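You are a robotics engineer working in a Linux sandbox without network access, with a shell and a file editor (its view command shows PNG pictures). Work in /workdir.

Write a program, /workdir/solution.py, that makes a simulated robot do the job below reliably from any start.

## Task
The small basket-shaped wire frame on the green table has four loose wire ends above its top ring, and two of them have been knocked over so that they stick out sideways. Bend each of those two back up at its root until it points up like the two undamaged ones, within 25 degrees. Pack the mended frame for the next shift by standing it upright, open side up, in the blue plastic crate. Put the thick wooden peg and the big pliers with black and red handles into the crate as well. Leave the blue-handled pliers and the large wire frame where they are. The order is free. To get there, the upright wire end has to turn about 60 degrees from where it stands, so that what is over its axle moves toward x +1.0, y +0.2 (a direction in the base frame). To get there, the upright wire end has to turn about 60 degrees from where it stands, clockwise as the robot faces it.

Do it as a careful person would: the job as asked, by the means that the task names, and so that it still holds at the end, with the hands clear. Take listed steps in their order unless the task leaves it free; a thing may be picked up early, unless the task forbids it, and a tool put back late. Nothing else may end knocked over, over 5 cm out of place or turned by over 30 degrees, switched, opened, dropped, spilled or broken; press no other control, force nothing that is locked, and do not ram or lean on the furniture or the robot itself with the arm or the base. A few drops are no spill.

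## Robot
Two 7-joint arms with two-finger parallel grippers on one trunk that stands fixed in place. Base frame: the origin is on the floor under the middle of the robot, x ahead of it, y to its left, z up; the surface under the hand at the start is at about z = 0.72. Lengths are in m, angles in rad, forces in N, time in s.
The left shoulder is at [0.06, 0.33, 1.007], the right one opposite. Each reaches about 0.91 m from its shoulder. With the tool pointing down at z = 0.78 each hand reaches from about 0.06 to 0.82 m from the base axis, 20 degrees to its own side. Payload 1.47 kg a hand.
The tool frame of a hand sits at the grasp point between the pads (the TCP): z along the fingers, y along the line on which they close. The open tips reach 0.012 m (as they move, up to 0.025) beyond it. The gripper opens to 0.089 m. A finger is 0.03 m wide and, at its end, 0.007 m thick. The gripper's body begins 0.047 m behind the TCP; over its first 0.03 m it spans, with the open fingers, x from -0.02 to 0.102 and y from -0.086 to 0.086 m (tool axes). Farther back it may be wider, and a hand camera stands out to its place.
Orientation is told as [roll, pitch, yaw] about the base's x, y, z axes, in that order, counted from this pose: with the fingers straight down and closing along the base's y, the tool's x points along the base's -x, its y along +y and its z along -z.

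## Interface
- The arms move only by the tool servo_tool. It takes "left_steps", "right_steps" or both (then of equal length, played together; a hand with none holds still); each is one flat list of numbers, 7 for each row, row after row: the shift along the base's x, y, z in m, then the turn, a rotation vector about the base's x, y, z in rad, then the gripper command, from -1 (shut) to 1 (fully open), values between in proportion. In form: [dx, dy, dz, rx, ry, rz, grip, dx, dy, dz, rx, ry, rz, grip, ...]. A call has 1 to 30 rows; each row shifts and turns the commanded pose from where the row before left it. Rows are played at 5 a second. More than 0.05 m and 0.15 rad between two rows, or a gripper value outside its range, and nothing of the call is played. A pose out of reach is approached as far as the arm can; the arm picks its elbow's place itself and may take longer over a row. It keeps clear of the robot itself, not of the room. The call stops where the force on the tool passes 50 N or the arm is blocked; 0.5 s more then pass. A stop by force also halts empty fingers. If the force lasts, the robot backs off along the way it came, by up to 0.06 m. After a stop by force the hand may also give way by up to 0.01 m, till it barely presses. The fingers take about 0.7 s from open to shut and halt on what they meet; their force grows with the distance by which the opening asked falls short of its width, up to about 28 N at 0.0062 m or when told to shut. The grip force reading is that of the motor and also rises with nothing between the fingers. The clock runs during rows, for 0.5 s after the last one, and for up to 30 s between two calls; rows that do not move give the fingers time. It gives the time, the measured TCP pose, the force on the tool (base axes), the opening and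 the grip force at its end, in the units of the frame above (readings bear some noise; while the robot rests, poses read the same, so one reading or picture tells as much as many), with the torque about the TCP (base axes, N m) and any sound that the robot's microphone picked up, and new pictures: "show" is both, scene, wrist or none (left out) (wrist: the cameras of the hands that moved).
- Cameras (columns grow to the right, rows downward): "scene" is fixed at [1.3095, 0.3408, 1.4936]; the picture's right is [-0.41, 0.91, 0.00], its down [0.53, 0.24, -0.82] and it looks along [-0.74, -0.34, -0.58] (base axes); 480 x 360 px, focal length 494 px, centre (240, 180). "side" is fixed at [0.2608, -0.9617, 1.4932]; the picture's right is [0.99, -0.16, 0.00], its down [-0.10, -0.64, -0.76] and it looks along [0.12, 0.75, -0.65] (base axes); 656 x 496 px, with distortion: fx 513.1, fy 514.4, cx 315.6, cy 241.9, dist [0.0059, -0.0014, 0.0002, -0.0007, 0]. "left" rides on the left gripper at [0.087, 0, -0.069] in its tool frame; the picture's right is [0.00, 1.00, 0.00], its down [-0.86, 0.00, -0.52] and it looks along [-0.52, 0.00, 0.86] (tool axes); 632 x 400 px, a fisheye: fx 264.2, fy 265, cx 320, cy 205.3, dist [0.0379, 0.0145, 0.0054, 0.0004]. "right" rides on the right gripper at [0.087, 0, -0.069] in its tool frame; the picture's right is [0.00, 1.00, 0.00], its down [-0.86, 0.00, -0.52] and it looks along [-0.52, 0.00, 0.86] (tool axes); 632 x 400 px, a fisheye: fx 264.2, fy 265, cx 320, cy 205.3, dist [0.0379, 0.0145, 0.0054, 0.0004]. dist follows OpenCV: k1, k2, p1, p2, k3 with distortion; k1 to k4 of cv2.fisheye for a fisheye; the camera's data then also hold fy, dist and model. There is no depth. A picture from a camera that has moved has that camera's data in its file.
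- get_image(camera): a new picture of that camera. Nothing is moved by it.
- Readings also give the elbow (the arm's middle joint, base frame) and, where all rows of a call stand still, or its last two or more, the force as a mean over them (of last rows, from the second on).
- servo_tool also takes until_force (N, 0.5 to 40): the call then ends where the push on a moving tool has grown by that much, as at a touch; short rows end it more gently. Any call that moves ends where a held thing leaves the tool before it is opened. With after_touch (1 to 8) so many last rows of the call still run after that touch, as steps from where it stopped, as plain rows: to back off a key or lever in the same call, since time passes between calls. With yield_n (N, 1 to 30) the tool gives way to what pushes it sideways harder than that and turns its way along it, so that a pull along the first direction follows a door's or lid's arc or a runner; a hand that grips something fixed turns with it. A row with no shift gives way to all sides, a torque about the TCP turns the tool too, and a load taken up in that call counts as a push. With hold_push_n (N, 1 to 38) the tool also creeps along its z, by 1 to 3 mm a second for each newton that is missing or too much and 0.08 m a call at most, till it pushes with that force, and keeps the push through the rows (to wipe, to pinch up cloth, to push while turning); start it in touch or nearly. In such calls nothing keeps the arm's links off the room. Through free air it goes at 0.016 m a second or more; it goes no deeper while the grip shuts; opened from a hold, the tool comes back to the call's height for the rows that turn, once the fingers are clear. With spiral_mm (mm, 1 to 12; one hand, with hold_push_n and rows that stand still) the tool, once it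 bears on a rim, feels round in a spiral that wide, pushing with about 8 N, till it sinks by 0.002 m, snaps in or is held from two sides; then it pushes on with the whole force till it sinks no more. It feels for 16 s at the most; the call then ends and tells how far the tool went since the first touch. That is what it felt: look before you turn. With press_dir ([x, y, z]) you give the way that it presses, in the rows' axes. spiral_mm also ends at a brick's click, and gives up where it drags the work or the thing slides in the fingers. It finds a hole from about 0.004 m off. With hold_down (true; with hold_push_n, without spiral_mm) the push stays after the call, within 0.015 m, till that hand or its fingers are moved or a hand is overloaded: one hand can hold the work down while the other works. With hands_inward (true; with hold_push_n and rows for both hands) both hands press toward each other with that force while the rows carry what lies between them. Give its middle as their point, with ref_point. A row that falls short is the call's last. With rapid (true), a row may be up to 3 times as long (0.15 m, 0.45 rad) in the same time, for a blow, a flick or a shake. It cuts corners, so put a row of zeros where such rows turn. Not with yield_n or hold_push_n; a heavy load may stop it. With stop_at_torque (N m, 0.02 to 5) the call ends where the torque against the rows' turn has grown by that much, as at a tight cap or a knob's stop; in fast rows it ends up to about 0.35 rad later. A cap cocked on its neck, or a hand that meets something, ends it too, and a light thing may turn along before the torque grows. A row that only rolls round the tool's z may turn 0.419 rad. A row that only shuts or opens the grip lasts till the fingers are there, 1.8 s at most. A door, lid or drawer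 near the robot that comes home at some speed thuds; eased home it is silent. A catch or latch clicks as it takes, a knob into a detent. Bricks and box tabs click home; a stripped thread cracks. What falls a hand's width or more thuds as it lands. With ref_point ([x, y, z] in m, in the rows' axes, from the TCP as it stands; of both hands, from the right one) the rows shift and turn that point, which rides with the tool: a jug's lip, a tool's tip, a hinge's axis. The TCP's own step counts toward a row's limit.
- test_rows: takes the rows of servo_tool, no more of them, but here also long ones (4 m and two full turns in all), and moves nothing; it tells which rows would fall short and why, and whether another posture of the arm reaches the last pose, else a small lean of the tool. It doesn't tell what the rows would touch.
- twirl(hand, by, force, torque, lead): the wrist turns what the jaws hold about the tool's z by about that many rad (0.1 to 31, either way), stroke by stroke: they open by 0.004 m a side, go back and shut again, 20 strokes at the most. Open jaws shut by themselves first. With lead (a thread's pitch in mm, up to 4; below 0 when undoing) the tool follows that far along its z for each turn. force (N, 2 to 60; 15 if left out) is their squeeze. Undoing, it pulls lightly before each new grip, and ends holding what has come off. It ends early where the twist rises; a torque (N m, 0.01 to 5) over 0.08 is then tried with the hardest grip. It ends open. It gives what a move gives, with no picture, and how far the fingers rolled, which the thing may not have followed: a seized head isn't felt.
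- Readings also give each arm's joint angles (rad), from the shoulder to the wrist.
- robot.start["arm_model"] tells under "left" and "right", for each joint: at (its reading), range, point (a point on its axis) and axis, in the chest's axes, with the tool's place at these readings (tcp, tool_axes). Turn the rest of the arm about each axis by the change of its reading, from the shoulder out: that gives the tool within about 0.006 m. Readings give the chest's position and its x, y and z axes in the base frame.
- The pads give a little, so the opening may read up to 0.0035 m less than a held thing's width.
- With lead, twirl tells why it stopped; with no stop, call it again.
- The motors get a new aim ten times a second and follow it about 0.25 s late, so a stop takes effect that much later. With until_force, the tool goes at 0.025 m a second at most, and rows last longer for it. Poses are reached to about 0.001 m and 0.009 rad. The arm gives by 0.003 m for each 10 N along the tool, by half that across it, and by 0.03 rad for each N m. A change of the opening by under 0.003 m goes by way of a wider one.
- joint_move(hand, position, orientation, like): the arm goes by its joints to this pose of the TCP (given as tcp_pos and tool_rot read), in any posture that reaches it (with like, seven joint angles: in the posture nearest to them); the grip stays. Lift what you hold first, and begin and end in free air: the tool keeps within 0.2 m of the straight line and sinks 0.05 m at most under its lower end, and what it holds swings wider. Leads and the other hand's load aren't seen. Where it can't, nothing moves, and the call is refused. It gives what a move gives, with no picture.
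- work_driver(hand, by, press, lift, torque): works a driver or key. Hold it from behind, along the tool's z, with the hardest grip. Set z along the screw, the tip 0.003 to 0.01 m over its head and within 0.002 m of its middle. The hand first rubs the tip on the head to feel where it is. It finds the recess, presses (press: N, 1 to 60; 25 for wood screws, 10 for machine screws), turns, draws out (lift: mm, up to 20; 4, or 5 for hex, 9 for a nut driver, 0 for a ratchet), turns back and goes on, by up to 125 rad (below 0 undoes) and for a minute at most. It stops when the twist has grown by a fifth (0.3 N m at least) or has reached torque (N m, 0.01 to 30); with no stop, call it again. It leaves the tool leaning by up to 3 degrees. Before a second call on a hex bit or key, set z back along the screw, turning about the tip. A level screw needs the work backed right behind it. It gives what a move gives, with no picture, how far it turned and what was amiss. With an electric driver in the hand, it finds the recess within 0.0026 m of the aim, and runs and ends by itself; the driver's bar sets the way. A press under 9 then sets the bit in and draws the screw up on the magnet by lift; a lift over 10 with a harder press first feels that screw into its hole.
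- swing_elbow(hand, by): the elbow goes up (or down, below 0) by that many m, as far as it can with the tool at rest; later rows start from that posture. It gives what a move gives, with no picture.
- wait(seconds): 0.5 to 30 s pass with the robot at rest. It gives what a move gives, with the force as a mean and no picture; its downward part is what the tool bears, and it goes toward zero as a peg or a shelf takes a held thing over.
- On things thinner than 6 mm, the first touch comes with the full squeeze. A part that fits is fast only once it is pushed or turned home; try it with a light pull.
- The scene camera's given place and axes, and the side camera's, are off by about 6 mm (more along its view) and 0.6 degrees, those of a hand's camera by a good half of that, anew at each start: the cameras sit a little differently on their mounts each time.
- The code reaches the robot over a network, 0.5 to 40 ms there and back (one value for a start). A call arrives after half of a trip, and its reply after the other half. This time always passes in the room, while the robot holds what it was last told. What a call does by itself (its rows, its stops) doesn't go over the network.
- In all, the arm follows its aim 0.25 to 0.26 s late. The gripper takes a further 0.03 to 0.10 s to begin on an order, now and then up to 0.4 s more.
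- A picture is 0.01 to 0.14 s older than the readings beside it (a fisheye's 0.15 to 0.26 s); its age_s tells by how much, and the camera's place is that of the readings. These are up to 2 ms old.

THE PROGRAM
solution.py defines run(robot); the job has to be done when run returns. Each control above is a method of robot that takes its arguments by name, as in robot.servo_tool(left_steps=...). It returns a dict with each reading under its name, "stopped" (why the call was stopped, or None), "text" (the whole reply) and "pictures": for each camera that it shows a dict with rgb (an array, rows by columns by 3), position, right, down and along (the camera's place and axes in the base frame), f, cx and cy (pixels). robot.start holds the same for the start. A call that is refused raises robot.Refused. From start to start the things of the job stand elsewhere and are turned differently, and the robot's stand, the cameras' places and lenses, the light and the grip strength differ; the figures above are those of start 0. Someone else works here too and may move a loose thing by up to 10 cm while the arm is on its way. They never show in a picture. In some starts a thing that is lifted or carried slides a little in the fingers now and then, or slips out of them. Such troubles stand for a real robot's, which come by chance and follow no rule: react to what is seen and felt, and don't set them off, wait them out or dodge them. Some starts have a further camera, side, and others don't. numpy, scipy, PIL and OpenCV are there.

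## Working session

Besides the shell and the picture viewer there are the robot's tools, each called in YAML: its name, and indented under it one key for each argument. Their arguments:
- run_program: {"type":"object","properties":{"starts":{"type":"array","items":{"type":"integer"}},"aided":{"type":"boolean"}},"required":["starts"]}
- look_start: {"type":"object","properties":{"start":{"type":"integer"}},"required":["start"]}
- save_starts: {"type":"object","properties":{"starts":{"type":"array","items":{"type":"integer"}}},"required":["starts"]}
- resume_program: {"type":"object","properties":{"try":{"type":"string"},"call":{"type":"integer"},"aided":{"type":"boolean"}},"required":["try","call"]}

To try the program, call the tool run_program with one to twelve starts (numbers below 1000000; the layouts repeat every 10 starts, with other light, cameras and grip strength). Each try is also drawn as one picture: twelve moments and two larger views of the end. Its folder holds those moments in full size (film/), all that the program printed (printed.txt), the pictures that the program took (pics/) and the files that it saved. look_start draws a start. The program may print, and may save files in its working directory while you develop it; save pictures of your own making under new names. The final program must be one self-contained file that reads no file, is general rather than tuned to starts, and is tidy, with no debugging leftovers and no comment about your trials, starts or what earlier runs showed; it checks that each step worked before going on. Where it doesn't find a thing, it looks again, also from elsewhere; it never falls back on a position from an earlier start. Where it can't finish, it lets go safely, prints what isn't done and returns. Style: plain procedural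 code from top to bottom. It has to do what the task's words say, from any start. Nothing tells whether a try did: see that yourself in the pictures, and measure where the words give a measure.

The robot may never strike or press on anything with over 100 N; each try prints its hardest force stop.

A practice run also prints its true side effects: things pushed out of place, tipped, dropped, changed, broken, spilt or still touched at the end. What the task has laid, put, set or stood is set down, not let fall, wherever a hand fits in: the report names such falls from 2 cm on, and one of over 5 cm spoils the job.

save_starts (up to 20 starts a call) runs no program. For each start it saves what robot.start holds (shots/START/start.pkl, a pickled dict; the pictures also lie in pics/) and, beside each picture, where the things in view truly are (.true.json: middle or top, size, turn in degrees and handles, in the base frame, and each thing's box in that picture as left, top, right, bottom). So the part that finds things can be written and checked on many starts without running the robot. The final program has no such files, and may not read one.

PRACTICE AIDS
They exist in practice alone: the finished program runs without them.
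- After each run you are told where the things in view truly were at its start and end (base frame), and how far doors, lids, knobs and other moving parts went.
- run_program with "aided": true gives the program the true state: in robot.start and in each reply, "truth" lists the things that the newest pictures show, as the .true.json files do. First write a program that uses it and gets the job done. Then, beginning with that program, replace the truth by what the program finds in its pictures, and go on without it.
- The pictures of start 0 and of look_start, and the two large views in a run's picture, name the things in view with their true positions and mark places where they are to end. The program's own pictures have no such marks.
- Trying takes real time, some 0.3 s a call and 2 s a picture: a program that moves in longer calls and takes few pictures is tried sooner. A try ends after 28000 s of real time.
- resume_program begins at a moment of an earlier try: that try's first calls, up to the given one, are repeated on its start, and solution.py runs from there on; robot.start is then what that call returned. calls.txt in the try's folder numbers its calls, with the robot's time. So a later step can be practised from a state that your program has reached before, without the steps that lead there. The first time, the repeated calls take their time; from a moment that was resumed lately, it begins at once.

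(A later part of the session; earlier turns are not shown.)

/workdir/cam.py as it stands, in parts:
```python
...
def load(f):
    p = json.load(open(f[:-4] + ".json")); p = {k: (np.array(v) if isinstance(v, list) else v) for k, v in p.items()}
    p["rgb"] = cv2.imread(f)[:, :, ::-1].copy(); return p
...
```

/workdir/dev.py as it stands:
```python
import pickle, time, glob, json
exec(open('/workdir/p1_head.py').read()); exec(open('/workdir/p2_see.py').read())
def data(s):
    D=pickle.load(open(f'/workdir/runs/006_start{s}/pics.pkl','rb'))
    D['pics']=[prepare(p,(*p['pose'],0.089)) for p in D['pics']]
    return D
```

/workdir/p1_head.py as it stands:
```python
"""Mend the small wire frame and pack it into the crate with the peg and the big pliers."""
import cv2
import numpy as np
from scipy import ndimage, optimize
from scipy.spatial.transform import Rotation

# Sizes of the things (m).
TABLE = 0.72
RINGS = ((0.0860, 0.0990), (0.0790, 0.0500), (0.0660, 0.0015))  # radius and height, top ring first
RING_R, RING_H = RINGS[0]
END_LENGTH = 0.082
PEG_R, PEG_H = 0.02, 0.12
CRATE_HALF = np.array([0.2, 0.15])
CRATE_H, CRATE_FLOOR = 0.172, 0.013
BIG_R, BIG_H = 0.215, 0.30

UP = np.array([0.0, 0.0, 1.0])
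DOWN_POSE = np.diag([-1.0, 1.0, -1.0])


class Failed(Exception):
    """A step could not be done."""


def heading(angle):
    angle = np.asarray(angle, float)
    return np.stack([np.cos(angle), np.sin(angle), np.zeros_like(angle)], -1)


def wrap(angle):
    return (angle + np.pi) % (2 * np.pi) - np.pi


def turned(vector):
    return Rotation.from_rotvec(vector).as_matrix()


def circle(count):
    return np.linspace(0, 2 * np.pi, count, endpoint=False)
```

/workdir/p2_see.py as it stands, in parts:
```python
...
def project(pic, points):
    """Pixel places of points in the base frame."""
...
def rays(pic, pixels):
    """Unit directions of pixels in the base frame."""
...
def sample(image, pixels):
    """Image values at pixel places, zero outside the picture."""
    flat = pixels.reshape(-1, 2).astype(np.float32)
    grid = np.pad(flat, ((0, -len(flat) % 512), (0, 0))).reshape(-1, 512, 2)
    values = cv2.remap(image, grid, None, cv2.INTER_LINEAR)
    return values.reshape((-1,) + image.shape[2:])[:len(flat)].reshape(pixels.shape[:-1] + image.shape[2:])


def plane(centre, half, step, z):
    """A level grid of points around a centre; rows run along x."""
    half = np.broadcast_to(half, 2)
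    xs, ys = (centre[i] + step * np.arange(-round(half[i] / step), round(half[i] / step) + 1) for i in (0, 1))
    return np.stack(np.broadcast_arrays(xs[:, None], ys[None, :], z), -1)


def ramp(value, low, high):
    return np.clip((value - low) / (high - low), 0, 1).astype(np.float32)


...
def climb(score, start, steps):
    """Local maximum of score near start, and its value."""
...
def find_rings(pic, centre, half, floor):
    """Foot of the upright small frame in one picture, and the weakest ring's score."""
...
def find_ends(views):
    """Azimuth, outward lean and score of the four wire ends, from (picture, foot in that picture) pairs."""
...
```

```bash
cd /workdir && python3 - <<'E'
import pickle,numpy as np,cv2
D=pickle.load(open('runs/006_start20/pics.pkl','rb'))
ims=[p['rgb'][:,:,::-1] for p in D['pics']]
M=np.vstack([np.hstack(ims[i:i+3]) for i in range(0,12,3)])
cv2.imwrite('v/m.png',M)
for k,v in D['T'].items(): print(k,v)
print(D['start'].keys())
E
cat runs/004_start2/*.py 2>/dev/null | tail -60; ls runs/004_start2; nproc
```

```text
small started wire frame {'name': 'small started wire frame', 'centre': [0.64, -0.05, 0.77], 'size': [0.174, 0.173, 0.102], 'yaw': 180.0, 'tilt': 0, 'foot_top_z': [0.72, 0.821]}
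crate {'name': 'crate', 'top': [0.681, 0.259, 0.733], 'size': [0.362, 0.262], 'yaw': 180.0}
thick wooden mandrel {'name': 'thick wooden mandrel', 'centre': [0.37, -0.233, 0.78], 'size': [0.04, 0.04, 0.12], 'yaw': 87.0, 'tilt': 0, 'foot_top_z': [0.72, 0.84]}
combination pliers {'name': 'combination pliers', 'centre': [0.423, -0.469, 0.728], 'size': [0.21, 0.048, 0.019], 'yaw': -98.0, 'tilt': 0, 'foot_top_z': [0.719, 0.738]}
raised wire end tip {'name': 'raised wire end tip', 'centre': [0.614, -0.493, 0.987], 'moves': 'turns', 'axis': [-0.22, -0.7, 0.68], 'pivot': [0.605, -0.501, 0.982], 'now': -0.0, 'shut_open': [0.0, 178.0]}
upright wire end tip {'name': 'upright wire end tip', 'centre': [0.661, -0.138, 0.879], 'moves': 'turns', 'axis': [-0.97, -0.23, 0.0], 'pivot': [0.661, -0.136, 0.865], 'now': -0.0, 'shut_open': [0.0, 178.0]}
pliers handle {'name': 'pliers handle', 'centre': [0.451, -0.459, 0.728], 'moves': 'turns', 'axis': [0.0, 0.0, -1.0], 'pivot': [0.425, -0.521, 0.728], 'now': 1.0, 'shut_open': [0.0, 32.0]}
upright wire end middle {'name': 'upright wire end middle', 'centre': [0.531, -0.076, 0.833], 'moves': 'turns', 'axis': [0.44, 0.11, 0.89], 'pivot': [0.543, -0.074, 0.827], 'now': -0.0, 'shut_open': [0.0, 178.0]}
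large wire frame {'name': 'large wire frame', 'centre': [0.706, -0.566, 0.87], 'size': [0.439, 0.385, 0.301], 'yaw': 180.0, 'tilt': 0, 'foot_top_z': [0.719, 1.02]}
raised wire end middle {'name': 'raised wire end middle', 'centre': [0.595, -0.508, 0.977], 'moves': 'turns', 'axis': [-0.67, 0.62, 0.41], 'pivot': [0.586, -0.514, 0.971], 'now': 0.0, 'shut_open': [0.0, 178.0]}
raised wire end {'name': 'raised wire end', 'centre': [0.58, -0.517, 0.966], 'moves': 'turns', 'axis': [-0.22, -0.7, 0.68], 'pivot': [0.575, -0.519, 0.962], 'now': -0.0, 'shut_open': [0.0, 178.0]}
small blue pliers {'name': 'small blue pliers', 'centre': [0.419, 0.0, 0.727], 'size': [0.168, 0.039, 0.015], 'yaw': -85.0, 'tilt': 0, 'foot_top_z': [0.719, 0.734]}
short hooked wire end middle {'name': 'short hooked wire end middle', 'centre': [0.782, -0.56, 0.988], 'moves': 'turns', 'axis': [-0.25, 0.71, 0.65], 'pivot': [0.77, -0.561, 0.985], 'now': 0.0, 'shut_open': [0.0, 178.0]}
upright wire end {'name': 'upright wire end', 'centre': [0.618, 0.042, 0.824], 'moves': 'turns', 'axis': [0.97, 0.23, 0.0], 'pivot': [0.62, 0.034, 0.82], 'now': -60.0, 'shut_open': [0.0, 178.0]}
plastic crate {'name': 'plastic crate', 'centre': [0.681, 0.258, 0.806], 'size': [0.4, 0.3, 0.17], 'yaw': 180.0, 'tilt': 0, 'foot_top_z': [0.721, 0.892], 'handles': [[0.876, 0.258, 0.877], [0.486, 0.259, 0.876]]}
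middle cut length of wire {'name': 'middle cut length of wire', 'centre': [0.439, 0.33, 0.721], 'corners': [[0.445, 0.16, 0.721], [0.445, 0.16, 0.721], [0.444, 0.5, 0.721], [0.444, 0.5, 0.721]], 'top_z': 0.721}
small wire hoop {'name': 'small wire hoop', 'centre': [0.6, 0.48, 0.721], 'size': [0.124, 0.124, 0.004], 'yaw': 180.0, 'tilt': 0, 'foot_top_z': [0.719, 0.724]}
wire S-hook {'name': 'wire S-hook', 'centre': [0.74, 0.46, 0.722], 'size': [0.073, 0.039, 0.005], 'yaw': -155.0, 'tilt': 0, 'foot_top_z': [0.719, 0.724]}
long piece of binding wire {'name': 'long piece of binding wire', 'centre': [0.792, 0.054, 0.721], 'corners': [[0.792, -0.241, 0.721], [0.792, -0.241, 0.721], [0.799, 0.349, 0.721], [0.799, 0.349, 0.721]], 'top_z': 0.721}
straight wire end middle {'name': 'straight wire end middle', 'centre': [0.599, -0.404, 0.86], 'moves': 'turns', 'axis': [0.79, 0.48, 0.37], 'pivot': [0.603, -0.407, 0.856], 'now': -0.0, 'shut_open': [0.0, 178.0]}
straight wire end tip {'name': 'straight wire end tip', 'centre': [0.593, -0.398, 0.869], 'moves': 'turns', 'axis': [-0.13, 0.73, -0.67], 'pivot': [0.595, -0.401, 0.865], 'now': -0.0, 'shut_open': [0.0, 178.0]}
straight wire end {'name': 'straight wire end', 'centre': [0.605, -0.408, 0.855], 'moves': 'turns', 'axis': [-0.13, 0.73, -0.67], 'pivot': [0.608, -0.409, 0.853], 'now': -0.0, 'shut_open': [0.0, 178.0]}
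long cut length of wire {'name': 'long cut length of wire', 'centre': [0.37, 0.345, 0.721], 'corners': [[0.373, 0.16, 0.721], [0.373, 0.16, 0.721], [0.377, 0.53, 0.721], [0.377, 0.53, 0.721]], 'top_z': 0.721}
short cut length of wire {'name': 'short cut length of wire', 'centre': [0.404, 0.31, 0.721], 'corners': [[0.408, 0.16, 0.721], [0.408, 0.16, 0.721], [0.411, 0.46, 0.721], [0.411, 0.46, 0.721]], 'top_z': 0.721}
dict_keys(['scene', 'right', 'left', 'side'])
from scipy.spatial.transform import Rotation as Rot
R0 = np.diag([-1.0, 1.0, -1.0])
S = {}
GRIP = {"left": 1.0, "right": 1.0}
def rot(rpy): return Rot.from_euler("xyz", rpy).as_matrix() @ R0
def note(r):
    for k, v in r.items():
        if k not in ("pictures",): S[k] = v
    return r
def pose(h): return np.array(S[h + "_tcp_pos"]), rot(S[h + "_tool_rot"])
def rows_to(h, p, R, grip=None, step=0.04, turn=0.12, frm=None):
    p0, Ra = frm or pose(h)
    d = np.array(p) - p0
    w = Rot.from_matrix(R @ Ra.T).as_rotvec()
    n = max(1, int(np.ceil(max(np.linalg.norm(d) / step, np.linalg.norm(w) / turn))))
    g = GRIP[h] if grip is None else grip
    return [list(d / n) + list(w / n) + [g] for _ in range(n)]
def play(robot, h, rows, **kw):
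    r = None
    for i in range(0, len(rows), 30):
        r = note(robot.servo_tool(**{h + "_steps": [float(v) for row in rows[i:i+30] for v in row]}, **kw))
        if r["stopped"]: print("STOP", h, r["stopped"]); break
    GRIP[h] = rows[-1][6]
    return r
def move(robot, h, p, R, grip=None, step=0.04, turn=0.12, **kw):
    r = play(robot, h, rows_to(h, p, R, grip, step, turn), **kw)
    q, Rq = pose(h)
    print("move", h, np.round(p, 3), "err", np.round(q - p, 4), np.round(Rot.from_matrix(Rq @ R.T).as_rotvec(), 3), "F", S[h + "_ft_force"], "w", S[h+"_grip_width"])
    return r
def snap(robot, cam):
    r = robot.get_image(camera=cam)
    return r["pictures"][cam], r
def ends(r):
    return [(t["name"][13:], t["centre"], t["now"]) for t in r["truth"] if t["name"]=="upright wire end" or (t["name"].startswith("upright") and abs(t["now"])>2)] + [(t["centre"], t["yaw"], t["tilt"]) for t in r["truth"] if t["name"].startswith("small started")]
def run(robot):
    note(robot.start)
    T = {t["name"]: t for t in robot.start["truth"]}
    c = np.array(T["small started wire frame"]["centre"]); az = np.radians(T["small started wire frame"]["yaw"]+13.4)
    h = "left"
    move(robot, "right", [0.33, -0.35, 1.12], rot([0,0,-0.5]))
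    out = np.array([np.cos(az), np.sin(az), 0]); Z = np.array([0,0,1.0]); ax = np.cross(out, Z)
    root = np.array([c[0], c[1], 0.82]) + 0.086*out
    d = out*np.sin(np.radians(63.5)) + Z*np.cos(np.radians(63.5))
    g = root + 0.031*d
    Rv = rot([0,0,az-np.pi])
    def turn(a): return Rot.from_rotvec(ax*np.radians(a)).as_matrix()
    Ra = turn(-35) @ Rv
    move(robot, h, g + [-0.03,0,0.12], Ra, grip=-0.2)
    move(robot, h, g - 0.05*Ra[:,2], Ra)
    move(robot, h, g, Ra, step=0.02)
    r = play(robot, h, [[0]*6+[-1]]*3); print("gripforce", S[h+"_grip_force"], S[h+"_grip_width"])
    rows = []; frm = pose(h)
    for a in np.linspace(0, 60, 9)[1:]:
        to = (root + turn(a) @ (g-root), turn(a) @ Ra)
        rows += rows_to(h, *to, turn=0.149, frm=frm); frm = to
    r = play(robot, h, rows); print(S[h+"_moment"], S[h+"_ft_force"])
    r = play(robot, h, [[0]*6+[-0.2]]*3)
    p, R = pose(h)
    move(robot, h, p+[0,0,0.1], R)
    r = move(robot, h, [c[0]+0.0, c[1], 0.95], rot([0,0,0.8]), grip=1, show="wrist"); print(ends(r))
calls.txt
film
film.png
pics
printed.txt
solution.py
2
```

View /workdir/v/m.png

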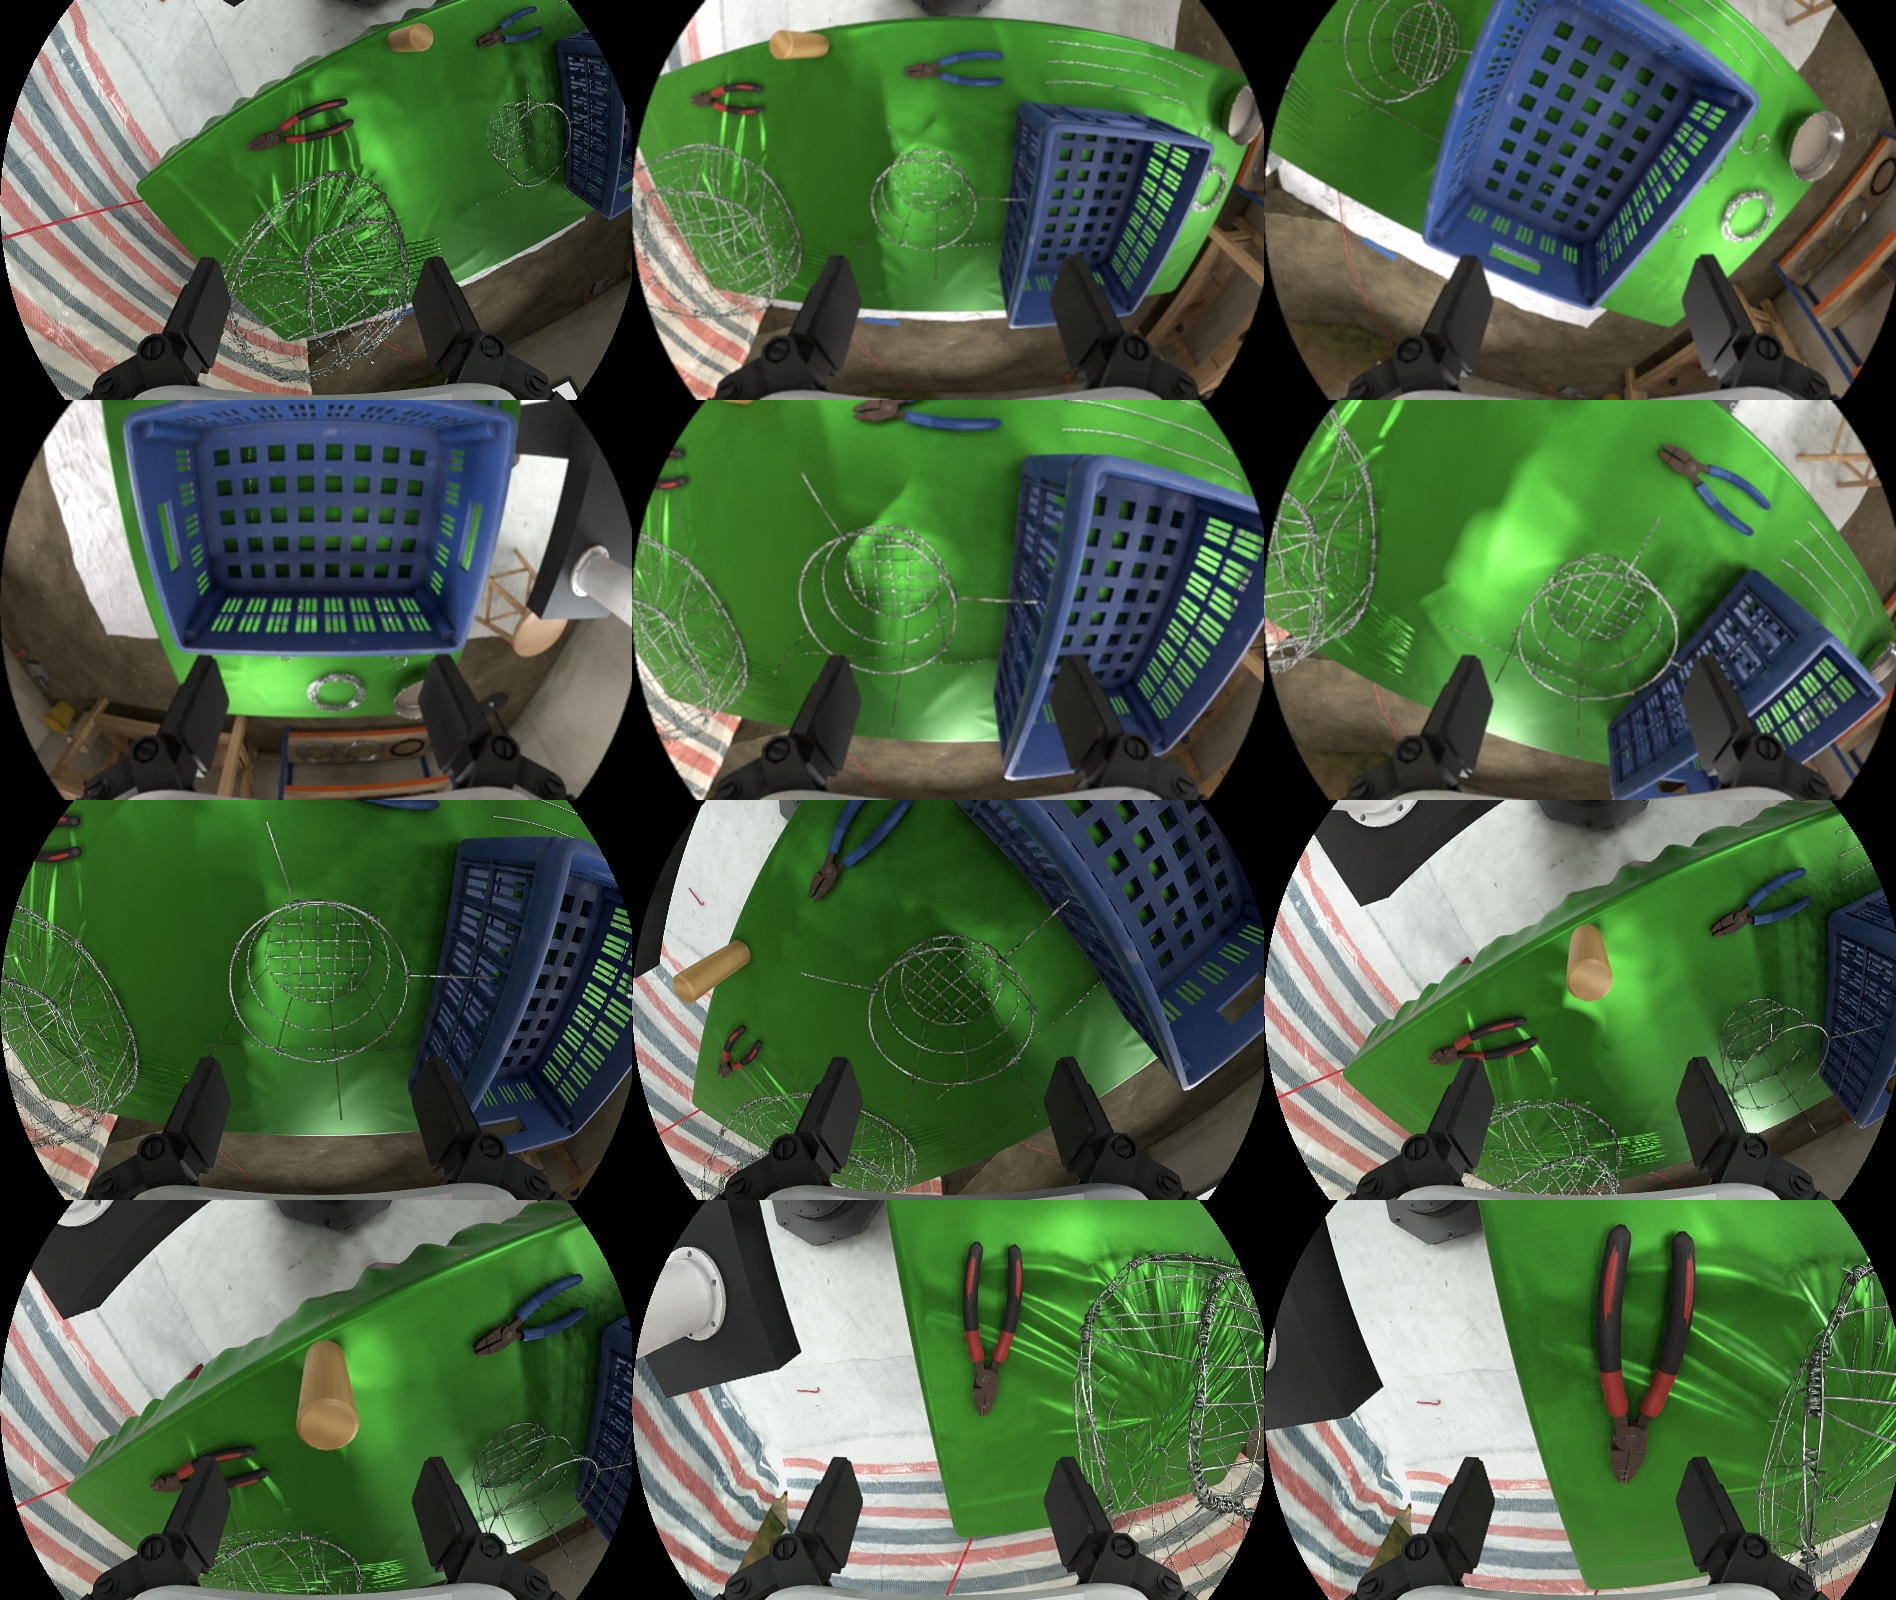

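View /workdir/start0/pics/000_scene.png

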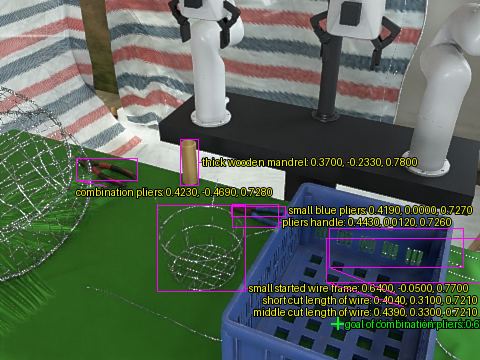

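```bash
cd /workdir && python3 - <<'E'
import re
s=open('p1_head.py').read()
s=s.replace("RINGS = ((0.0860, 0.0990), (0.0790, 0.0500), (0.0660, 0.0015))","RINGS = ((0.0853, 0.0993), (0.0794, 0.0496), (0.0668, 0.0006))")
open('p1_head.py','w').write(s)
E
cat > t7.py <<'E'
exec(open('dev.py').read())
for s in range(20,30):
    D=data(s); T=D['T']; F=T['small started wire frame']; c=np.array(F['centre'])
    out=[]
    t=time.time()
    for i in (0,1):
        foot,sc=find_rings(D['pics'][i],np.array([0.58,-0.05]),np.array([0.25,0.3]),TABLE)
        out.append(f"{np.round((foot-[c[0],c[1],.72])*1000)} {sc:.2f}")
    t1=time.time()-t
    V=[(D['pics'][i],find_rings(D['pics'][i],c,0.05,TABLE)[0]) for i in (4,5,6,7)]
    print(s,out,f"{t1:.1f}s")
    for sel in ((0,),(1,),(2,),(3,),(0,1),(2,3)):
        t=time.time()
        E=find_ends([V[i] for i in sel])
        print('   ',sel,[(round(np.degrees(wrap(e['azimuth']-np.radians(F['yaw']+13.4)))),round(np.degrees(e['lean'])),round(float(e['score']),2)) for e in E],f"{time.time()-t:.2f}")
E
python3 t7.py
```

```text
20 ['[ 6. -5. -9.] 0.84', '[-1.  0.  5.] 0.80'] 0.1s
    (0,) [(178, 6, 0.63), (-92, 62, 0.98), (-2, 64, 1.0), (88, 4, 0.63)] 0.10
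    (1,) [(180, -4, 0.57), (-90, -34, 0.51), (0, 20, 0.94), (90, -14, 0.44)] 0.05
    (2,) [(180, 2, 0.49), (-90, 62, 1.0), (0, 6, 1.0), (90, -32, 0.96)] 0.06
    (3,) [(178, 4, 0.85), (-92, 68, 0.94), (-2, 66, 1.0), (88, 4, 0.91)] 0.05
    (0, 1) [(180, 0, 0.52), (-90, 62, 0.51), (0, 66, 0.9), (90, 4, 0.43)] 0.10
    (2, 3) [(180, 4, 0.67), (-90, 68, 0.94), (0, 66, 0.98), (90, 4, 0.69)] 0.11
21 ['[ 1. -3. -7.] 0.80', '[-5.  0.  6.] 0.90'] 0.1s
    (0,) [(180, 8, 0.57), (-90, 62, 0.97), (0, 66, 1.0), (90, -4, 0.72)] 0.05
    (1,) [(180, -2, 0.46), (-90, -36, 0.49), (0, 20, 0.99), (90, -16, 0.44)] 0.05
    (2,) [(180, 10, 0.45), (-90, 62, 1.0), (0, 6, 1.0), (90, -32, 0.99)] 0.05
    (3,) [(180, 4, 0.81), (-90, 62, 0.92), (0, 66, 0.99), (90, 4, 0.65)] 0.06
    (0, 1) [(180, 2, 0.51), (-90, 62, 0.51), (0, 64, 0.89), (90, -8, 0.4)] 0.10
    (2, 3) [(180, 4, 0.61), (-90, 62, 0.96), (0, 72, 0.92), (90, 4, 0.57)] 0.09
22 ['[ 2.  2. -1.] 0.86', '[-2. -1.  2.] 0.88'] 0.1s
    (0,) [(180, 4, 0.6), (-90, 64, 0.99), (0, 64, 1.0), (90, 4, 0.74)] 0.05
    (1,) [(180, 2, 0.55), (-90, -36, 0.51), (0, 20, 0.99), (90, -14, 0.49)] 0.05
    (2,) [(180, 0, 0.53), (-90, 66, 1.0), (0, 68, 1.0), (90, -32, 0.96)] 0.05
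    (3,) [(180, 6, 0.83), (-90, 64, 0.94), (0, 64, 1.0), (90, 4, 0.92)] 0.05
    (0, 1) [(180, 4, 0.56), (-90, 64, 0.54), (0, 64, 0.98), (90, 4, 0.48)] 0.10
    (2, 3) [(180, 6, 0.68), (-90, 64, 0.96), (0, 64, 1.0), (90, 2, 0.68)] 0.10
23 ['[ 1. -1.  4.] 0.84', '[-0. -5. -7.] 0.90'] 0.1s
    (0,) [(180, 6, 0.49), (-90, 62, 0.98), (0, 68, 0.99), (90, 4, 0.61)] 0.06
    (1,) [(180, -4, 0.59), (-90, -36, 0.69), (0, 20, 0.95), (90, -14, 0.55)] 0.05
    (2,) [(180, 10, 0.39), (-90, 64, 0.95), (0, 68, 1.0), (90, -32, 0.96)] 0.05
    (3,) [(178, 6, 0.66), (-92, 62, 0.94), (-2, 62, 0.99), (88, 2, 0.89)] 0.05
    (0, 1) [(180, 6, 0.52), (-90, 62, 0.57), (0, 60, 0.93), (90, 2, 0.39)] 0.09
    (2, 3) [(180, 6, 0.52), (-90, 62, 0.94), (0, 68, 0.99), (90, 2, 0.7)] 0.09
24 ['[ 3. -3. -7.] 0.87', '[-0. -3. -1.] 0.81'] 0.1s
    (0,) [(178, 6, 0.7), (-92, 60, 0.98), (-2, 62, 0.99), (88, 2, 0.82)] 0.04
    (1,) [(180, -2, 0.6), (-90, -36, 0.57), (0, 22, 0.99), (90, -14, 0.53)] 0.04
    (2,) [(180, 2, 0.44), (-90, 64, 0.99), (0, 8, 1.0), (90, -34, 0.98)] 0.04
    (3,) [(180, 4, 0.64), (-90, 10, 0.88), (0, 66, 0.99), (90, 4, 0.9)] 0.04
    (0, 1) [(180, 0, 0.63), (-90, 66, 0.58), (0, 62, 0.97), (90, 2, 0.52)] 0.08
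    (2, 3) [(180, 4, 0.54), (-90, 62, 0.91), (0, 66, 0.99), (90, 6, 0.68)] 0.08
25 ['[-4. -2. -6.] 0.73', '[-1. -8. -1.] 0.87'] 0.1s
    (0,) [(-89, 66, 0.92), (1, 68, 0.99), (91, 2, 0.64), (-179, 8, 0.68)] 0.04
    (1,) [(-91, 64, 0.77), (-1, 16, 1.0), (89, -24, 0.66), (179, 68, 0.34)] 0.04
    (2,) [(-89, 66, 0.98), (1, 100, 0.98), (91, -26, 0.93), (-179, 40, 0.43)] 0.04
    (3,) [(-89, 64, 0.98), (1, 66, 0.98), (91, 4, 0.58), (-179, 4, 0.63)] 0.04
    (0, 1) [(-89, 64, 0.84), (1, 68, 0.95), (91, 6, 0.55), (-179, 8, 0.51)] 0.09
    (2, 3) [(-89, 64, 0.98), (1, 66, 0.95), (91, 4, 0.57), (-179, 4, 0.52)] 0.09
26 ['[-1.  4. -1.] 0.77', '[ 7. -4. -2.] 0.91'] 0.1s
    (0,) [(178, 6, 0.75), (-92, 66, 0.97), (-2, 64, 1.0), (88, 4, 0.55)] 0.05
    (1,) [(180, -2, 0.74), (-90, -36, 0.56), (0, 22, 0.98), (90, -14, 0.5)] 0.06
    (2,) [(180, -2, 0.37), (-90, 62, 0.99), (0, 62, 1.0), (90, -30, 0.97)] 0.06
    (3,) [(180, 4, 0.78), (-90, 8, 0.96), (0, 62, 0.99), (90, 4, 0.94)] 0.05
    (0, 1) [(180, 0, 0.7), (-90, 66, 0.58), (0, 64, 0.94), (90, 4, 0.42)] 0.09
    (2, 3) [(180, 4, 0.57), (-90, 60, 0.96), (0, 62, 1.0), (90, 4, 0.73)] 0.10
27 ['[ 2. -0. -9.] 0.87', '[-2. -7.  3.] 0.93'] 0.1s
    (0,) [(-180, 6, 0.67), (-90, 64, 1.0), (0, 66, 0.99), (90, 4, 0.6)] 0.05
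    (1,) [(-180, 0, 0.52), (-90, -34, 0.45), (0, 62, 0.93), (90, -10, 0.46)] 0.05
    (2,) [(-180, -2, 0.49), (-90, 64, 1.0), (0, 56, 1.0), (90, -28, 0.9)] 0.05
    (3,) [(-180, 4, 0.74), (-90, 64, 0.99), (0, 64, 0.99), (90, 4, 0.87)] 0.05
    (0, 1) [(-180, 0, 0.56), (-90, 64, 0.6), (0, 60, 0.91), (90, 2, 0.44)] 0.09
    (2, 3) [(-180, 4, 0.61), (-90, 64, 0.99), (0, 64, 0.99), (90, 6, 0.74)] 0.09
28 ['[10.  3. -2.] 0.82', '[ 1. -4. -3.] 0.94'] 0.1s
    (0,) [(180, 6, 0.59), (-90, 62, 0.99), (0, 62, 1.0), (90, 2, 0.65)] 0.05
    (1,) [(180, -4, 0.51), (-90, -36, 0.57), (0, 22, 0.98), (90, -12, 0.5)] 0.05
    (2,) [(180, -6, 0.52), (-90, 64, 1.0), (0, 58, 1.0), (90, -32, 0.97)] 0.04
    (3,) [(180, 2, 0.58), (-90, 64, 0.95), (0, 66, 1.0), (90, 8, 0.93)] 0.04
    (0, 1) [(180, 6, 0.51), (-90, 62, 0.54), (0, 68, 0.91), (90, 4, 0.42)] 0.08
    (2, 3) [(180, 2, 0.53), (-90, 64, 0.97), (0, 66, 1.0), (90, 8, 0.7)] 0.08
29 ['[  7. -11.  -7.] 0.81', '[ 5. -0. -3.] 0.89'] 0.1s
    (0,) [(180, 8, 0.54), (-90, 60, 0.99), (0, 66, 1.0), (90, 6, 0.64)] 0.05
    (1,) [(180, 8, 0.62), (-90, -36, 0.75), (0, 20, 0.99), (90, -12, 0.49)] 0.04
    (2,) [(180, 2, 0.39), (-90, 62, 1.0), (0, 6, 1.0), (90, -32, 0.99)] 0.04
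    (3,) [(178, 6, 0.71), (-92, 10, 0.94), (-2, 62, 1.0), (88, 0, 0.91)] 0.04
    (0, 1) [(180, 8, 0.58), (-90, 60, 0.59), (0, 60, 0.91), (90, 4, 0.42)] 0.08
    (2, 3) [(180, 6, 0.55), (-90, 62, 0.96), (0, 68, 0.99), (90, 0, 0.69)] 0.08
```

```bash
cd /workdir && python3 - <<'E'
import pickle,numpy as np
for s in range(20,30):
    D=pickle.load(open(f'runs/006_start{s}/pics.pkl','rb'))
    last={}
    for i,p in enumerate(D['pics']):
        for t in p['truth']:
            if t['name'] in ('small started wire frame','plastic crate','thick wooden mandrel','combination pliers','large wire frame','small blue pliers'):
                c=np.array(t['centre'])
                if t['name'] in last and np.linalg.norm(c-last[t['name']])>0.003: print(s,i,p['tag'],t['name'],last[t['name']],c,t['yaw'], p['pose'][0])
                last[t['name']]=c
    print(s, last['large wire frame'], last['small blue pliers'])
E
cat >> p2_see.py <<'E'
# ---------------------------------------------------------------- the other things

def pliers_shape():
    """Points (towards the head, across) of the pliers' red parts, dark parts and surroundings."""
    u, v = plane((0, 0), (0.124, 0.048), 0.002, 0)[..., :2].reshape(-1, 2).T
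    middle = np.interp(u, [-0.096, -0.07, -0.04, -0.01, 0.012, 0.028], [0.02, 0.0245, 0.0245, 0.021, 0.016, 0.0115])
    handle = np.hypot(np.abs(v) - middle, u - np.clip(u, -0.096, 0.028)) - 0.008
    head = np.maximum(np.abs(v) - np.interp(u, [0.08, 0.105], [0.015, 0.005]), np.abs(u - 0.068) - 0.037)
    outside = np.minimum(handle, head)
    collar = np.abs(u - 0.012) < 0.019
    inlay = (np.abs(u + 0.064) < 0.026) & (np.abs(v) > 0.022)
    points = np.stack([u, v], -1)
    return (points[(handle < 0) & collar], points[(outside < 0) & ~collar & ~inlay],
            points[(outside > 0) & (outside < 0.008)])


def laid(points, place, yaw):
    """Flat points (along, across) laid out at a place and turned by yaw."""
    points = np.asarray(points, float)
    return place + points[..., :1] * heading(yaw) + points[..., 1:2] * heading(yaw + np.pi / 2)


def find_pliers(pic, centre, half, floor):
    """The red and black pliers lying at this floor height, or None."""
    step, z = 0.004, floor + 0.011
    layers, shape = (pic["red"], pic["dark"], np.maximum(pic["green"], pic["blue"])), pliers_shape()
    grid = plane(centre, np.add(half, 0.13), step, z)
    pixels = project(pic, grid)
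    flat = [sample(layer, pixels) for layer in layers]
    edges = step * np.arange(-33.5, 34)
    fits = []
    for yaw in circle(60):
        total = 1
        for image, points in zip(flat, shape):
            kernel = np.histogram2d(*laid(points, 0, yaw)[:, :2].T, bins=edges)[0] / len(points)
            total = total * cv2.filter2D(image, -1, kernel, borderType=cv2.BORDER_CONSTANT)
        total[np.any(np.abs(grid[..., :2] - centre[:2]) > half, -1)] = 0
        fits.append((total.max(), *grid.reshape(-1, 3)[total.argmax(), :2], yaw))

    def score(v):
        return np.prod([sample(layer, project(pic, laid(points, (v[0], v[1], z), v[2]))).mean()
                        for layer, points in zip(layers, shape)]) ** (1 / 3)

    (x, y, yaw), best = climb(score, max(fits)[1:], [0.003, 0.003, 0.04])
    return {"at": np.array([x, y, floor]), "yaw": yaw, "score": best}


def peg_points(at, yaw=None):
    """The rims of a peg that stands at a place, or lies there along yaw."""
    rim = PEG_R * heading(circle(20))
    if yaw is None:
        return np.vstack([at + rim, at + rim + PEG_H * UP])
    rim = at + (PEG_R + rim[:, :1]) * UP + rim[:, 1:2] * heading(yaw + np.pi / 2)
    return np.vstack([rim + side * PEG_H / 2 * heading(yaw) for side in (-1, 1)])


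def on_level(pic, pixels, z):
    """Where the rays of pixels meet a level plane."""
    d = rays(pic, np.asarray(pixels, float))
    return pic["position"] + d * ((z - pic["position"][2]) / np.minimum(d[..., 2:], -0.05))


def find_peg(pic, centre, half, floor):
    """The peg, standing (yaw None) or lying at this floor height, or None."""
    mask = cv2.morphologyEx((pic["wood"] > 0.5).astype(np.uint8), cv2.MORPH_CLOSE, np.ones((5, 5), np.uint8))
    count, labels, stats, middles = cv2.connectedComponentsWithStats(
        cv2.morphologyEx(mask, cv2.MORPH_OPEN, np.ones((5, 5), np.uint8)))
    ground, best = np.maximum(pic["green"], pic["blue"]), {"score": 0}
    for i in range(1, count):
        guess = on_level(pic, middles[i], floor + 0.04)
        if stats[i, cv2.CC_STAT_AREA] < 100 or np.any(np.abs(guess[:2] - centre[:2]) > np.add(half, 0.04)):
            continue
        blob = (labels == i).astype(np.uint8)
        band = (cv2.dilate(blob, np.ones((13, 13))) > cv2.dilate(blob, np.ones((5, 5)))) & (pic["valid"] > 0)
        if ground[band].sum() < 0.25 * band.sum():
            continue
        hull = cv2.convexHull(cv2.findNonZero(blob)).astype(np.float32)
        area = cv2.contourArea(hull)

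        def overlap(v):
            model = project(pic, peg_points(np.array([v[0], v[1], floor]), *v[2:]))
            model = cv2.convexHull(model.astype(np.float32))
            shared = cv2.intersectConvexConvex(model, hull)[0]
            return shared / (area + cv2.contourArea(model) - shared)

        middle = cv2.minAreaRect(hull)[0]
        standing = on_level(pic, middle, floor + PEG_H / 2)[:2]
        lying = max(((*on_level(pic, middle, floor + PEG_R)[:2], yaw) for yaw in circle(24)[:12]), key=overlap)
        for start in (standing, lying):
            fit, score = climb(overlap, start, [0.005, 0.005, 0.15][:len(start)])
            if score > best["score"]:
                best = {"at": np.array([fit[0], fit[1], floor]), "yaw": fit[2] if len(fit) > 2 else None, "score": score}
    return best


def find_crate(pic):
    """The crate, from its outline."""
    mask = cv2.morphologyEx((pic["blue"] > 0.5).astype(np.uint8), cv2.MORPH_CLOSE, np.ones((5, 5), np.uint8))
    contours = cv2.findContours(mask, cv2.RETR_EXTERNAL, cv2.CHAIN_APPROX_NONE)[0]
    if not contours:
        return {"score": 0}
    filled = cv2.fillConvexPoly(np.zeros_like(mask), cv2.convexHull(max(contours, key=cv2.contourArea)), 1)
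    pixels = np.argwhere(pic["valid"][::3, ::3] > 0)[:, ::-1] * 3
    inside, d = filled[pixels[:, 1], pixels[:, 0]] > 0, rays(pic, pixels.astype(float))
    if inside.sum() < 300:
        return {"score": 0}
    size = np.array([*CRATE_HALF, CRATE_H / 2])

    def overlap(v):
        axes = turned(v[2] * UP)
        eye, way = (pic["position"] - (v[0], v[1], TABLE + CRATE_H / 2)) @ axes, d @ axes + 1e-9
        first, second = (-size - eye) / way, (size - eye) / way
        hit = ramp(np.maximum(first, second).min(1) - np.minimum(first, second).max(1), -0.004, 0.004)
        shared = hit[inside].sum()
        return shared / (hit.sum() + inside.sum() - shared)

    x, y, _ = on_level(pic, pixels[inside].mean(0), TABLE + 0.13)
    fit = max((climb(overlap, (x, y, yaw), [0.03, 0.03, 0.2]) for yaw in (0, np.pi / 2)), key=lambda f: f[1])[0]
    fit, score = climb(overlap, fit, [0.004, 0.004, 0.02])
    return {"at": np.array([fit[0], fit[1], TABLE]), "yaw": wrap(2 * fit[2]) / 2, "score": score}
E
cat > t8.py <<'E'
exec(open('dev.py').read())
np.set_printoptions(suppress=True,linewidth=200)
for s in range(20,30):
    D=data(s); T=D['T']; P=D['pics']
    q=T['combination pliers']; a=np.radians(q['yaw']); qc=np.array(q['centre'])+0.011*heading(a+np.pi/2)
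    o=[];t=time.time()
    for i in (0,1,10,11):
        f=find_pliers(P[i],np.array([.5,-.3]),np.array([.35,.45]),TABLE) if i<2 else find_pliers(P[i],qc,0.12,TABLE)
        o.append(f"{np.round((f['at']-qc)[:2]*1000)} {np.degrees(wrap(f['yaw']-a)):.0f} {f['score']:.2f}")
    print(s,'pliers',o,f"{time.time()-t:.1f}")
    g=np.array(T['thick wooden mandrel']['centre']);o=[];t=time.time()
    for i in (0,1,8,9):
        f=find_peg(P[i],np.array([.5,-.3]),np.array([.35,.45]),TABLE)
        o.append(f"{np.round((f['at']-g)[:2]*1000)} {f['yaw']} {f['score']:.2f}" if f['score'] else 'none')
    print(s,'peg',o,f"{time.time()-t:.1f}")
    k=T['plastic crate'];o=[];t=time.time()
    for i in (1,2,3,4,6):
        f=find_crate(P[i])
        o.append(f"{np.round((f['at']-k['centre'])[:2]*1000)} {np.degrees(wrap(2*(f['yaw']-np.radians(k['yaw'])))/2):.1f} {f['score']:.2f}" if f['score'] else 'none')
    print(s,'crate',o,f"{time.time()-t:.1f}")
E
python3 t8.py
```

```text
20 [ 0.706 -0.566  0.87 ] [0.419 0.    0.727]
21 [ 0.706 -0.466  0.87 ] [0.419 0.1   0.727]
22 [ 0.656 -0.516  0.87 ] [0.369 0.05  0.727]
23 [ 0.606 -0.516  0.87 ] [0.319 0.05  0.727]
24 [ 0.606 -0.516  0.87 ] [0.319 0.05  0.727]
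25 [ 0.706 -0.566  0.87 ] [0.419 0.    0.727]
26 [ 0.606 -0.466  0.87 ] [0.319 0.1   0.727]
27 [ 0.656 -0.516  0.87 ] [0.369 0.05  0.727]
28 [ 0.606 -0.516  0.87 ] [0.319 0.05  0.727]
29 [ 0.656 -0.516  0.87 ] [0.369 0.05  0.727]
20 pliers ['[ 1. -6.] -1 0.82', '[-2. -6.] -1 0.82', '[-2.  1.] -1 0.89', '[-1. -1.] -1 0.92'] 1.8
20 peg ['[ 3. -9.] None 0.85', '[-1. -1.] None 0.93', '[-1. -1.] None 0.89', '[ 2. -1.] None 0.88'] 0.1
20 crate ['[2. 7.] 0.2 0.97', '[-2. -1.] -0.4 0.99', '[-0. -3.] -0.2 0.99', '[2. 1.] -1.0 0.98', '[6. 3.] -0.4 0.98'] 1.9
21 pliers ['[-1. -6.] -1 0.83', '[-6. -5.] -1 0.82', '[-1. -2.] -1 0.89', '[-1. -2.] -1 0.90'] 1.8
21 peg ['[41. 20.] 0.5570952928273512 0.89', '[ 0. -2.] None 0.92', '[-3. -2.] None 0.91', '[-0. -3.] None 0.92'] 0.1
21 crate ['[0. 8.] -0.4 0.98', '[-5. -4.] -0.8 0.99', '[-1. -5.] -0.1 0.99', '[-3.  7.] -0.4 0.99', '[ 5. -1.] -0.5 0.98'] 1.9
22 pliers ['[-0.  0.] -1 0.81', '[-4. -3.] -1 0.86', '[ 1. -1.] -0 0.89', '[ 1. -1.] -1 0.93'] 1.9
22 peg ['[36. 28.] 0.6880431039915627 0.85', '[ 1. -3.] None 0.89', '[ 1. -2.] None 0.91', '[ 2. -1.] None 0.90'] 0.2
22 crate ['[-1.  4.] 0.4 0.98', '[-2. -3.] -0.3 0.99', '[ 1. -3.] 0.4 0.99', '[-3.  3.] 0.4 0.99', '[4. 5.] 0.1 0.99'] 2.0
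23 pliers ['[-5. -3.] -1 0.84', '[ 1. -7.] -1 0.75', '[-3.  0.] -0 0.89', '[-2.  1.] -0 0.91'] 2.0
23 peg ['[ 3. -1.] None 0.86', '[ 0. -4.] None 0.91', '[-1. -0.] None 0.97', '[1. 0.] None 0.99'] 0.1
23 crate ['[ 1. -4.] 0.7 0.93', '[ 5. -1.] -0.2 0.95', '[ 3. -5.] 2.8 0.96', '[ 3. -3.] 0.1 0.96', '[1. 7.] -0.2 0.99'] 1.8
24 pliers ['[ 2. -5.] -0 0.72', '[-4.  3.] 0 0.45', '[-4. -1.] 0 0.84', '[-5. -1.] 0 0.87'] 1.8
24 peg ['[-1. -9.] None 0.81', '[-2.  0.] None 0.84', '[-2. -2.] None 0.85', '[ 2. -2.] None 0.88'] 0.1
24 crate ['[ 3. -1.] 0.2 0.97', '[ 1. -2.] -1.0 0.98', '[ 2. -1.] -0.1 0.98', '[ 3. -0.] -0.5 0.98', '[6. 6.] 0.2 0.99'] 1.7
25 pliers ['[-8. -1.] -0 0.77', '[-5. -1.] -0 0.79', '[-6.  6.] -0 0.85', '[-5.  5.] 0 0.91'] 1.8
25 peg ['[-6. -6.] None 0.86', '[-1. -1.] None 0.88', '[-8. -1.] None 0.87', '[-6. -2.] None 0.88'] 0.1
25 crate ['[ 5. -3.] -0.2 0.96', '[ 1. -2.] 0.1 0.96', '[ 4. -4.] 0.6 0.97', '[1. 0.] 0.4 0.97', '[ 5. -6.] -2.0 0.98'] 1.8
26 pliers ['[-3.  3.] -0 0.74', '[ 6. -3.] -0 0.88', '[1. 3.] 0 0.88', '[-1.  5.] 0 0.89'] 1.9
26 peg ['[26. 37.] 0.8838472670396209 0.82', '[ 4. -1.] None 0.88', '[-3.  3.] None 0.90', '[1. 1.] None 0.92'] 0.1
26 crate ['[ 9. -1.] 0.5 0.96', '[5. 1.] -0.4 0.97', '[ 1. -0.] 2.1 0.97', '[-40.  48.] 88.6 0.93', '[3. 5.] -0.4 0.98'] 1.7
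27 pliers ['[ 1. -1.] -0 0.83', '[ -6. -12.] -1 0.83', '[-2.  1.] -0 0.89', '[-5.  3.] -0 0.89'] 1.9
27 peg ['[35. 18.] 0.5348172636698748 0.84', '[ 0. -9.] None 0.92', '[-3.  1.] None 0.87', '[ 1. -1.] None 0.87'] 0.1
27 crate ['[ 1. -1.] 0.5 0.97', '[-0. -7.] -0.9 0.99', '[ 6. -6.] -0.4 0.99', '[ 1. -0.] 0.2 0.99', '[8. 2.] -1.5 0.99'] 1.7
28 pliers ['[7. 6.] -1 0.82', '[34. 60.] -16 0.29', '[ 3. -3.] -1 0.88', '[ 2. -1.] -1 0.90'] 1.9
28 peg ['[ -29. -580.] None 0.21', '[32. 13.] None 0.24', '[1. 5.] None 0.90', '[4. 4.] None 0.88'] 0.1
28 crate ['[ 1. -1.] 1.0 0.96', '[ 4. -1.] 0.0 0.97', '[ 2. -2.] 2.0 0.97', '[1. 0.] 0.3 0.98', '[ 3. 15.] 0.2 0.99'] 1.8
29 pliers ['[ -1. -14.] -1 0.84', '[5. 1.] -0 0.84', '[-3. -1.] -1 0.89', '[-2. -1.] -1 0.90'] 1.9
29 peg ['[  4. -15.] None 0.83', '[ 5. -2.] None 0.90', '[-3. -2.] None 0.94', '[-2. -3.] None 0.96'] 0.1
29 crate ['[7. 4.] -0.0 0.96', '[-0.  3.] -0.4 0.97', '[-4. -3.] 1.5 0.97', '[-45.  54.] 89.4 0.93', '[3. 1.] -0.1 0.98'] 1.7
```

```bash
cd /workdir && cat > t9.py <<'E'
exec(open('dev.py').read())
ims=[]
for s in (20,23,24,26,28,29):
    D=data(s); T=D['T']; P=D['pics']
    pic=P[0]
    xx, xy, yy = np.moveaxis(pic["curve"], -1, 0)
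    ridge = np.tanh(np.maximum((xx + yy) / 2 + np.hypot((xx - yy) / 2, xy), 0) / 0.15)
    rgb=cv2.GaussianBlur(pic['rgb'].astype(np.float32),(0,0),0.6)
    im=pic['rgb'][:,:,::-1].copy()
    c=np.array(T['large wire frame']['centre'])
    v=c-pic['position']; dist=np.linalg.norm(v); v/=dist
    e1=np.cross(v,UP); e1/=np.linalg.norm(e1); e2=np.cross(v,e1)
    r=0.19; rr=r*np.sqrt(1-(r/dist)**2); cc=c-v*r*r/dist
    for p in project(pic,cc+rr*(np.cos(circle(60))[:,None]*e1+np.sin(circle(60))[:,None]*e2)): cv2.circle(im,tuple(p.astype(int)),2,(0,255,255),-1)
    ims.append(np.hstack([im,cv2.cvtColor((ridge*255).astype(np.uint8),cv2.COLOR_GRAY2BGR)]))
cv2.imwrite('v/m.png',cv2.resize(np.hstack([np.vstack(ims[:3]),np.vstack(ims[3:])]),None,fx=.75,fy=.75,interpolation=cv2.INTER_AREA))
E
python3 t9.py
```

```text
(no output)
```

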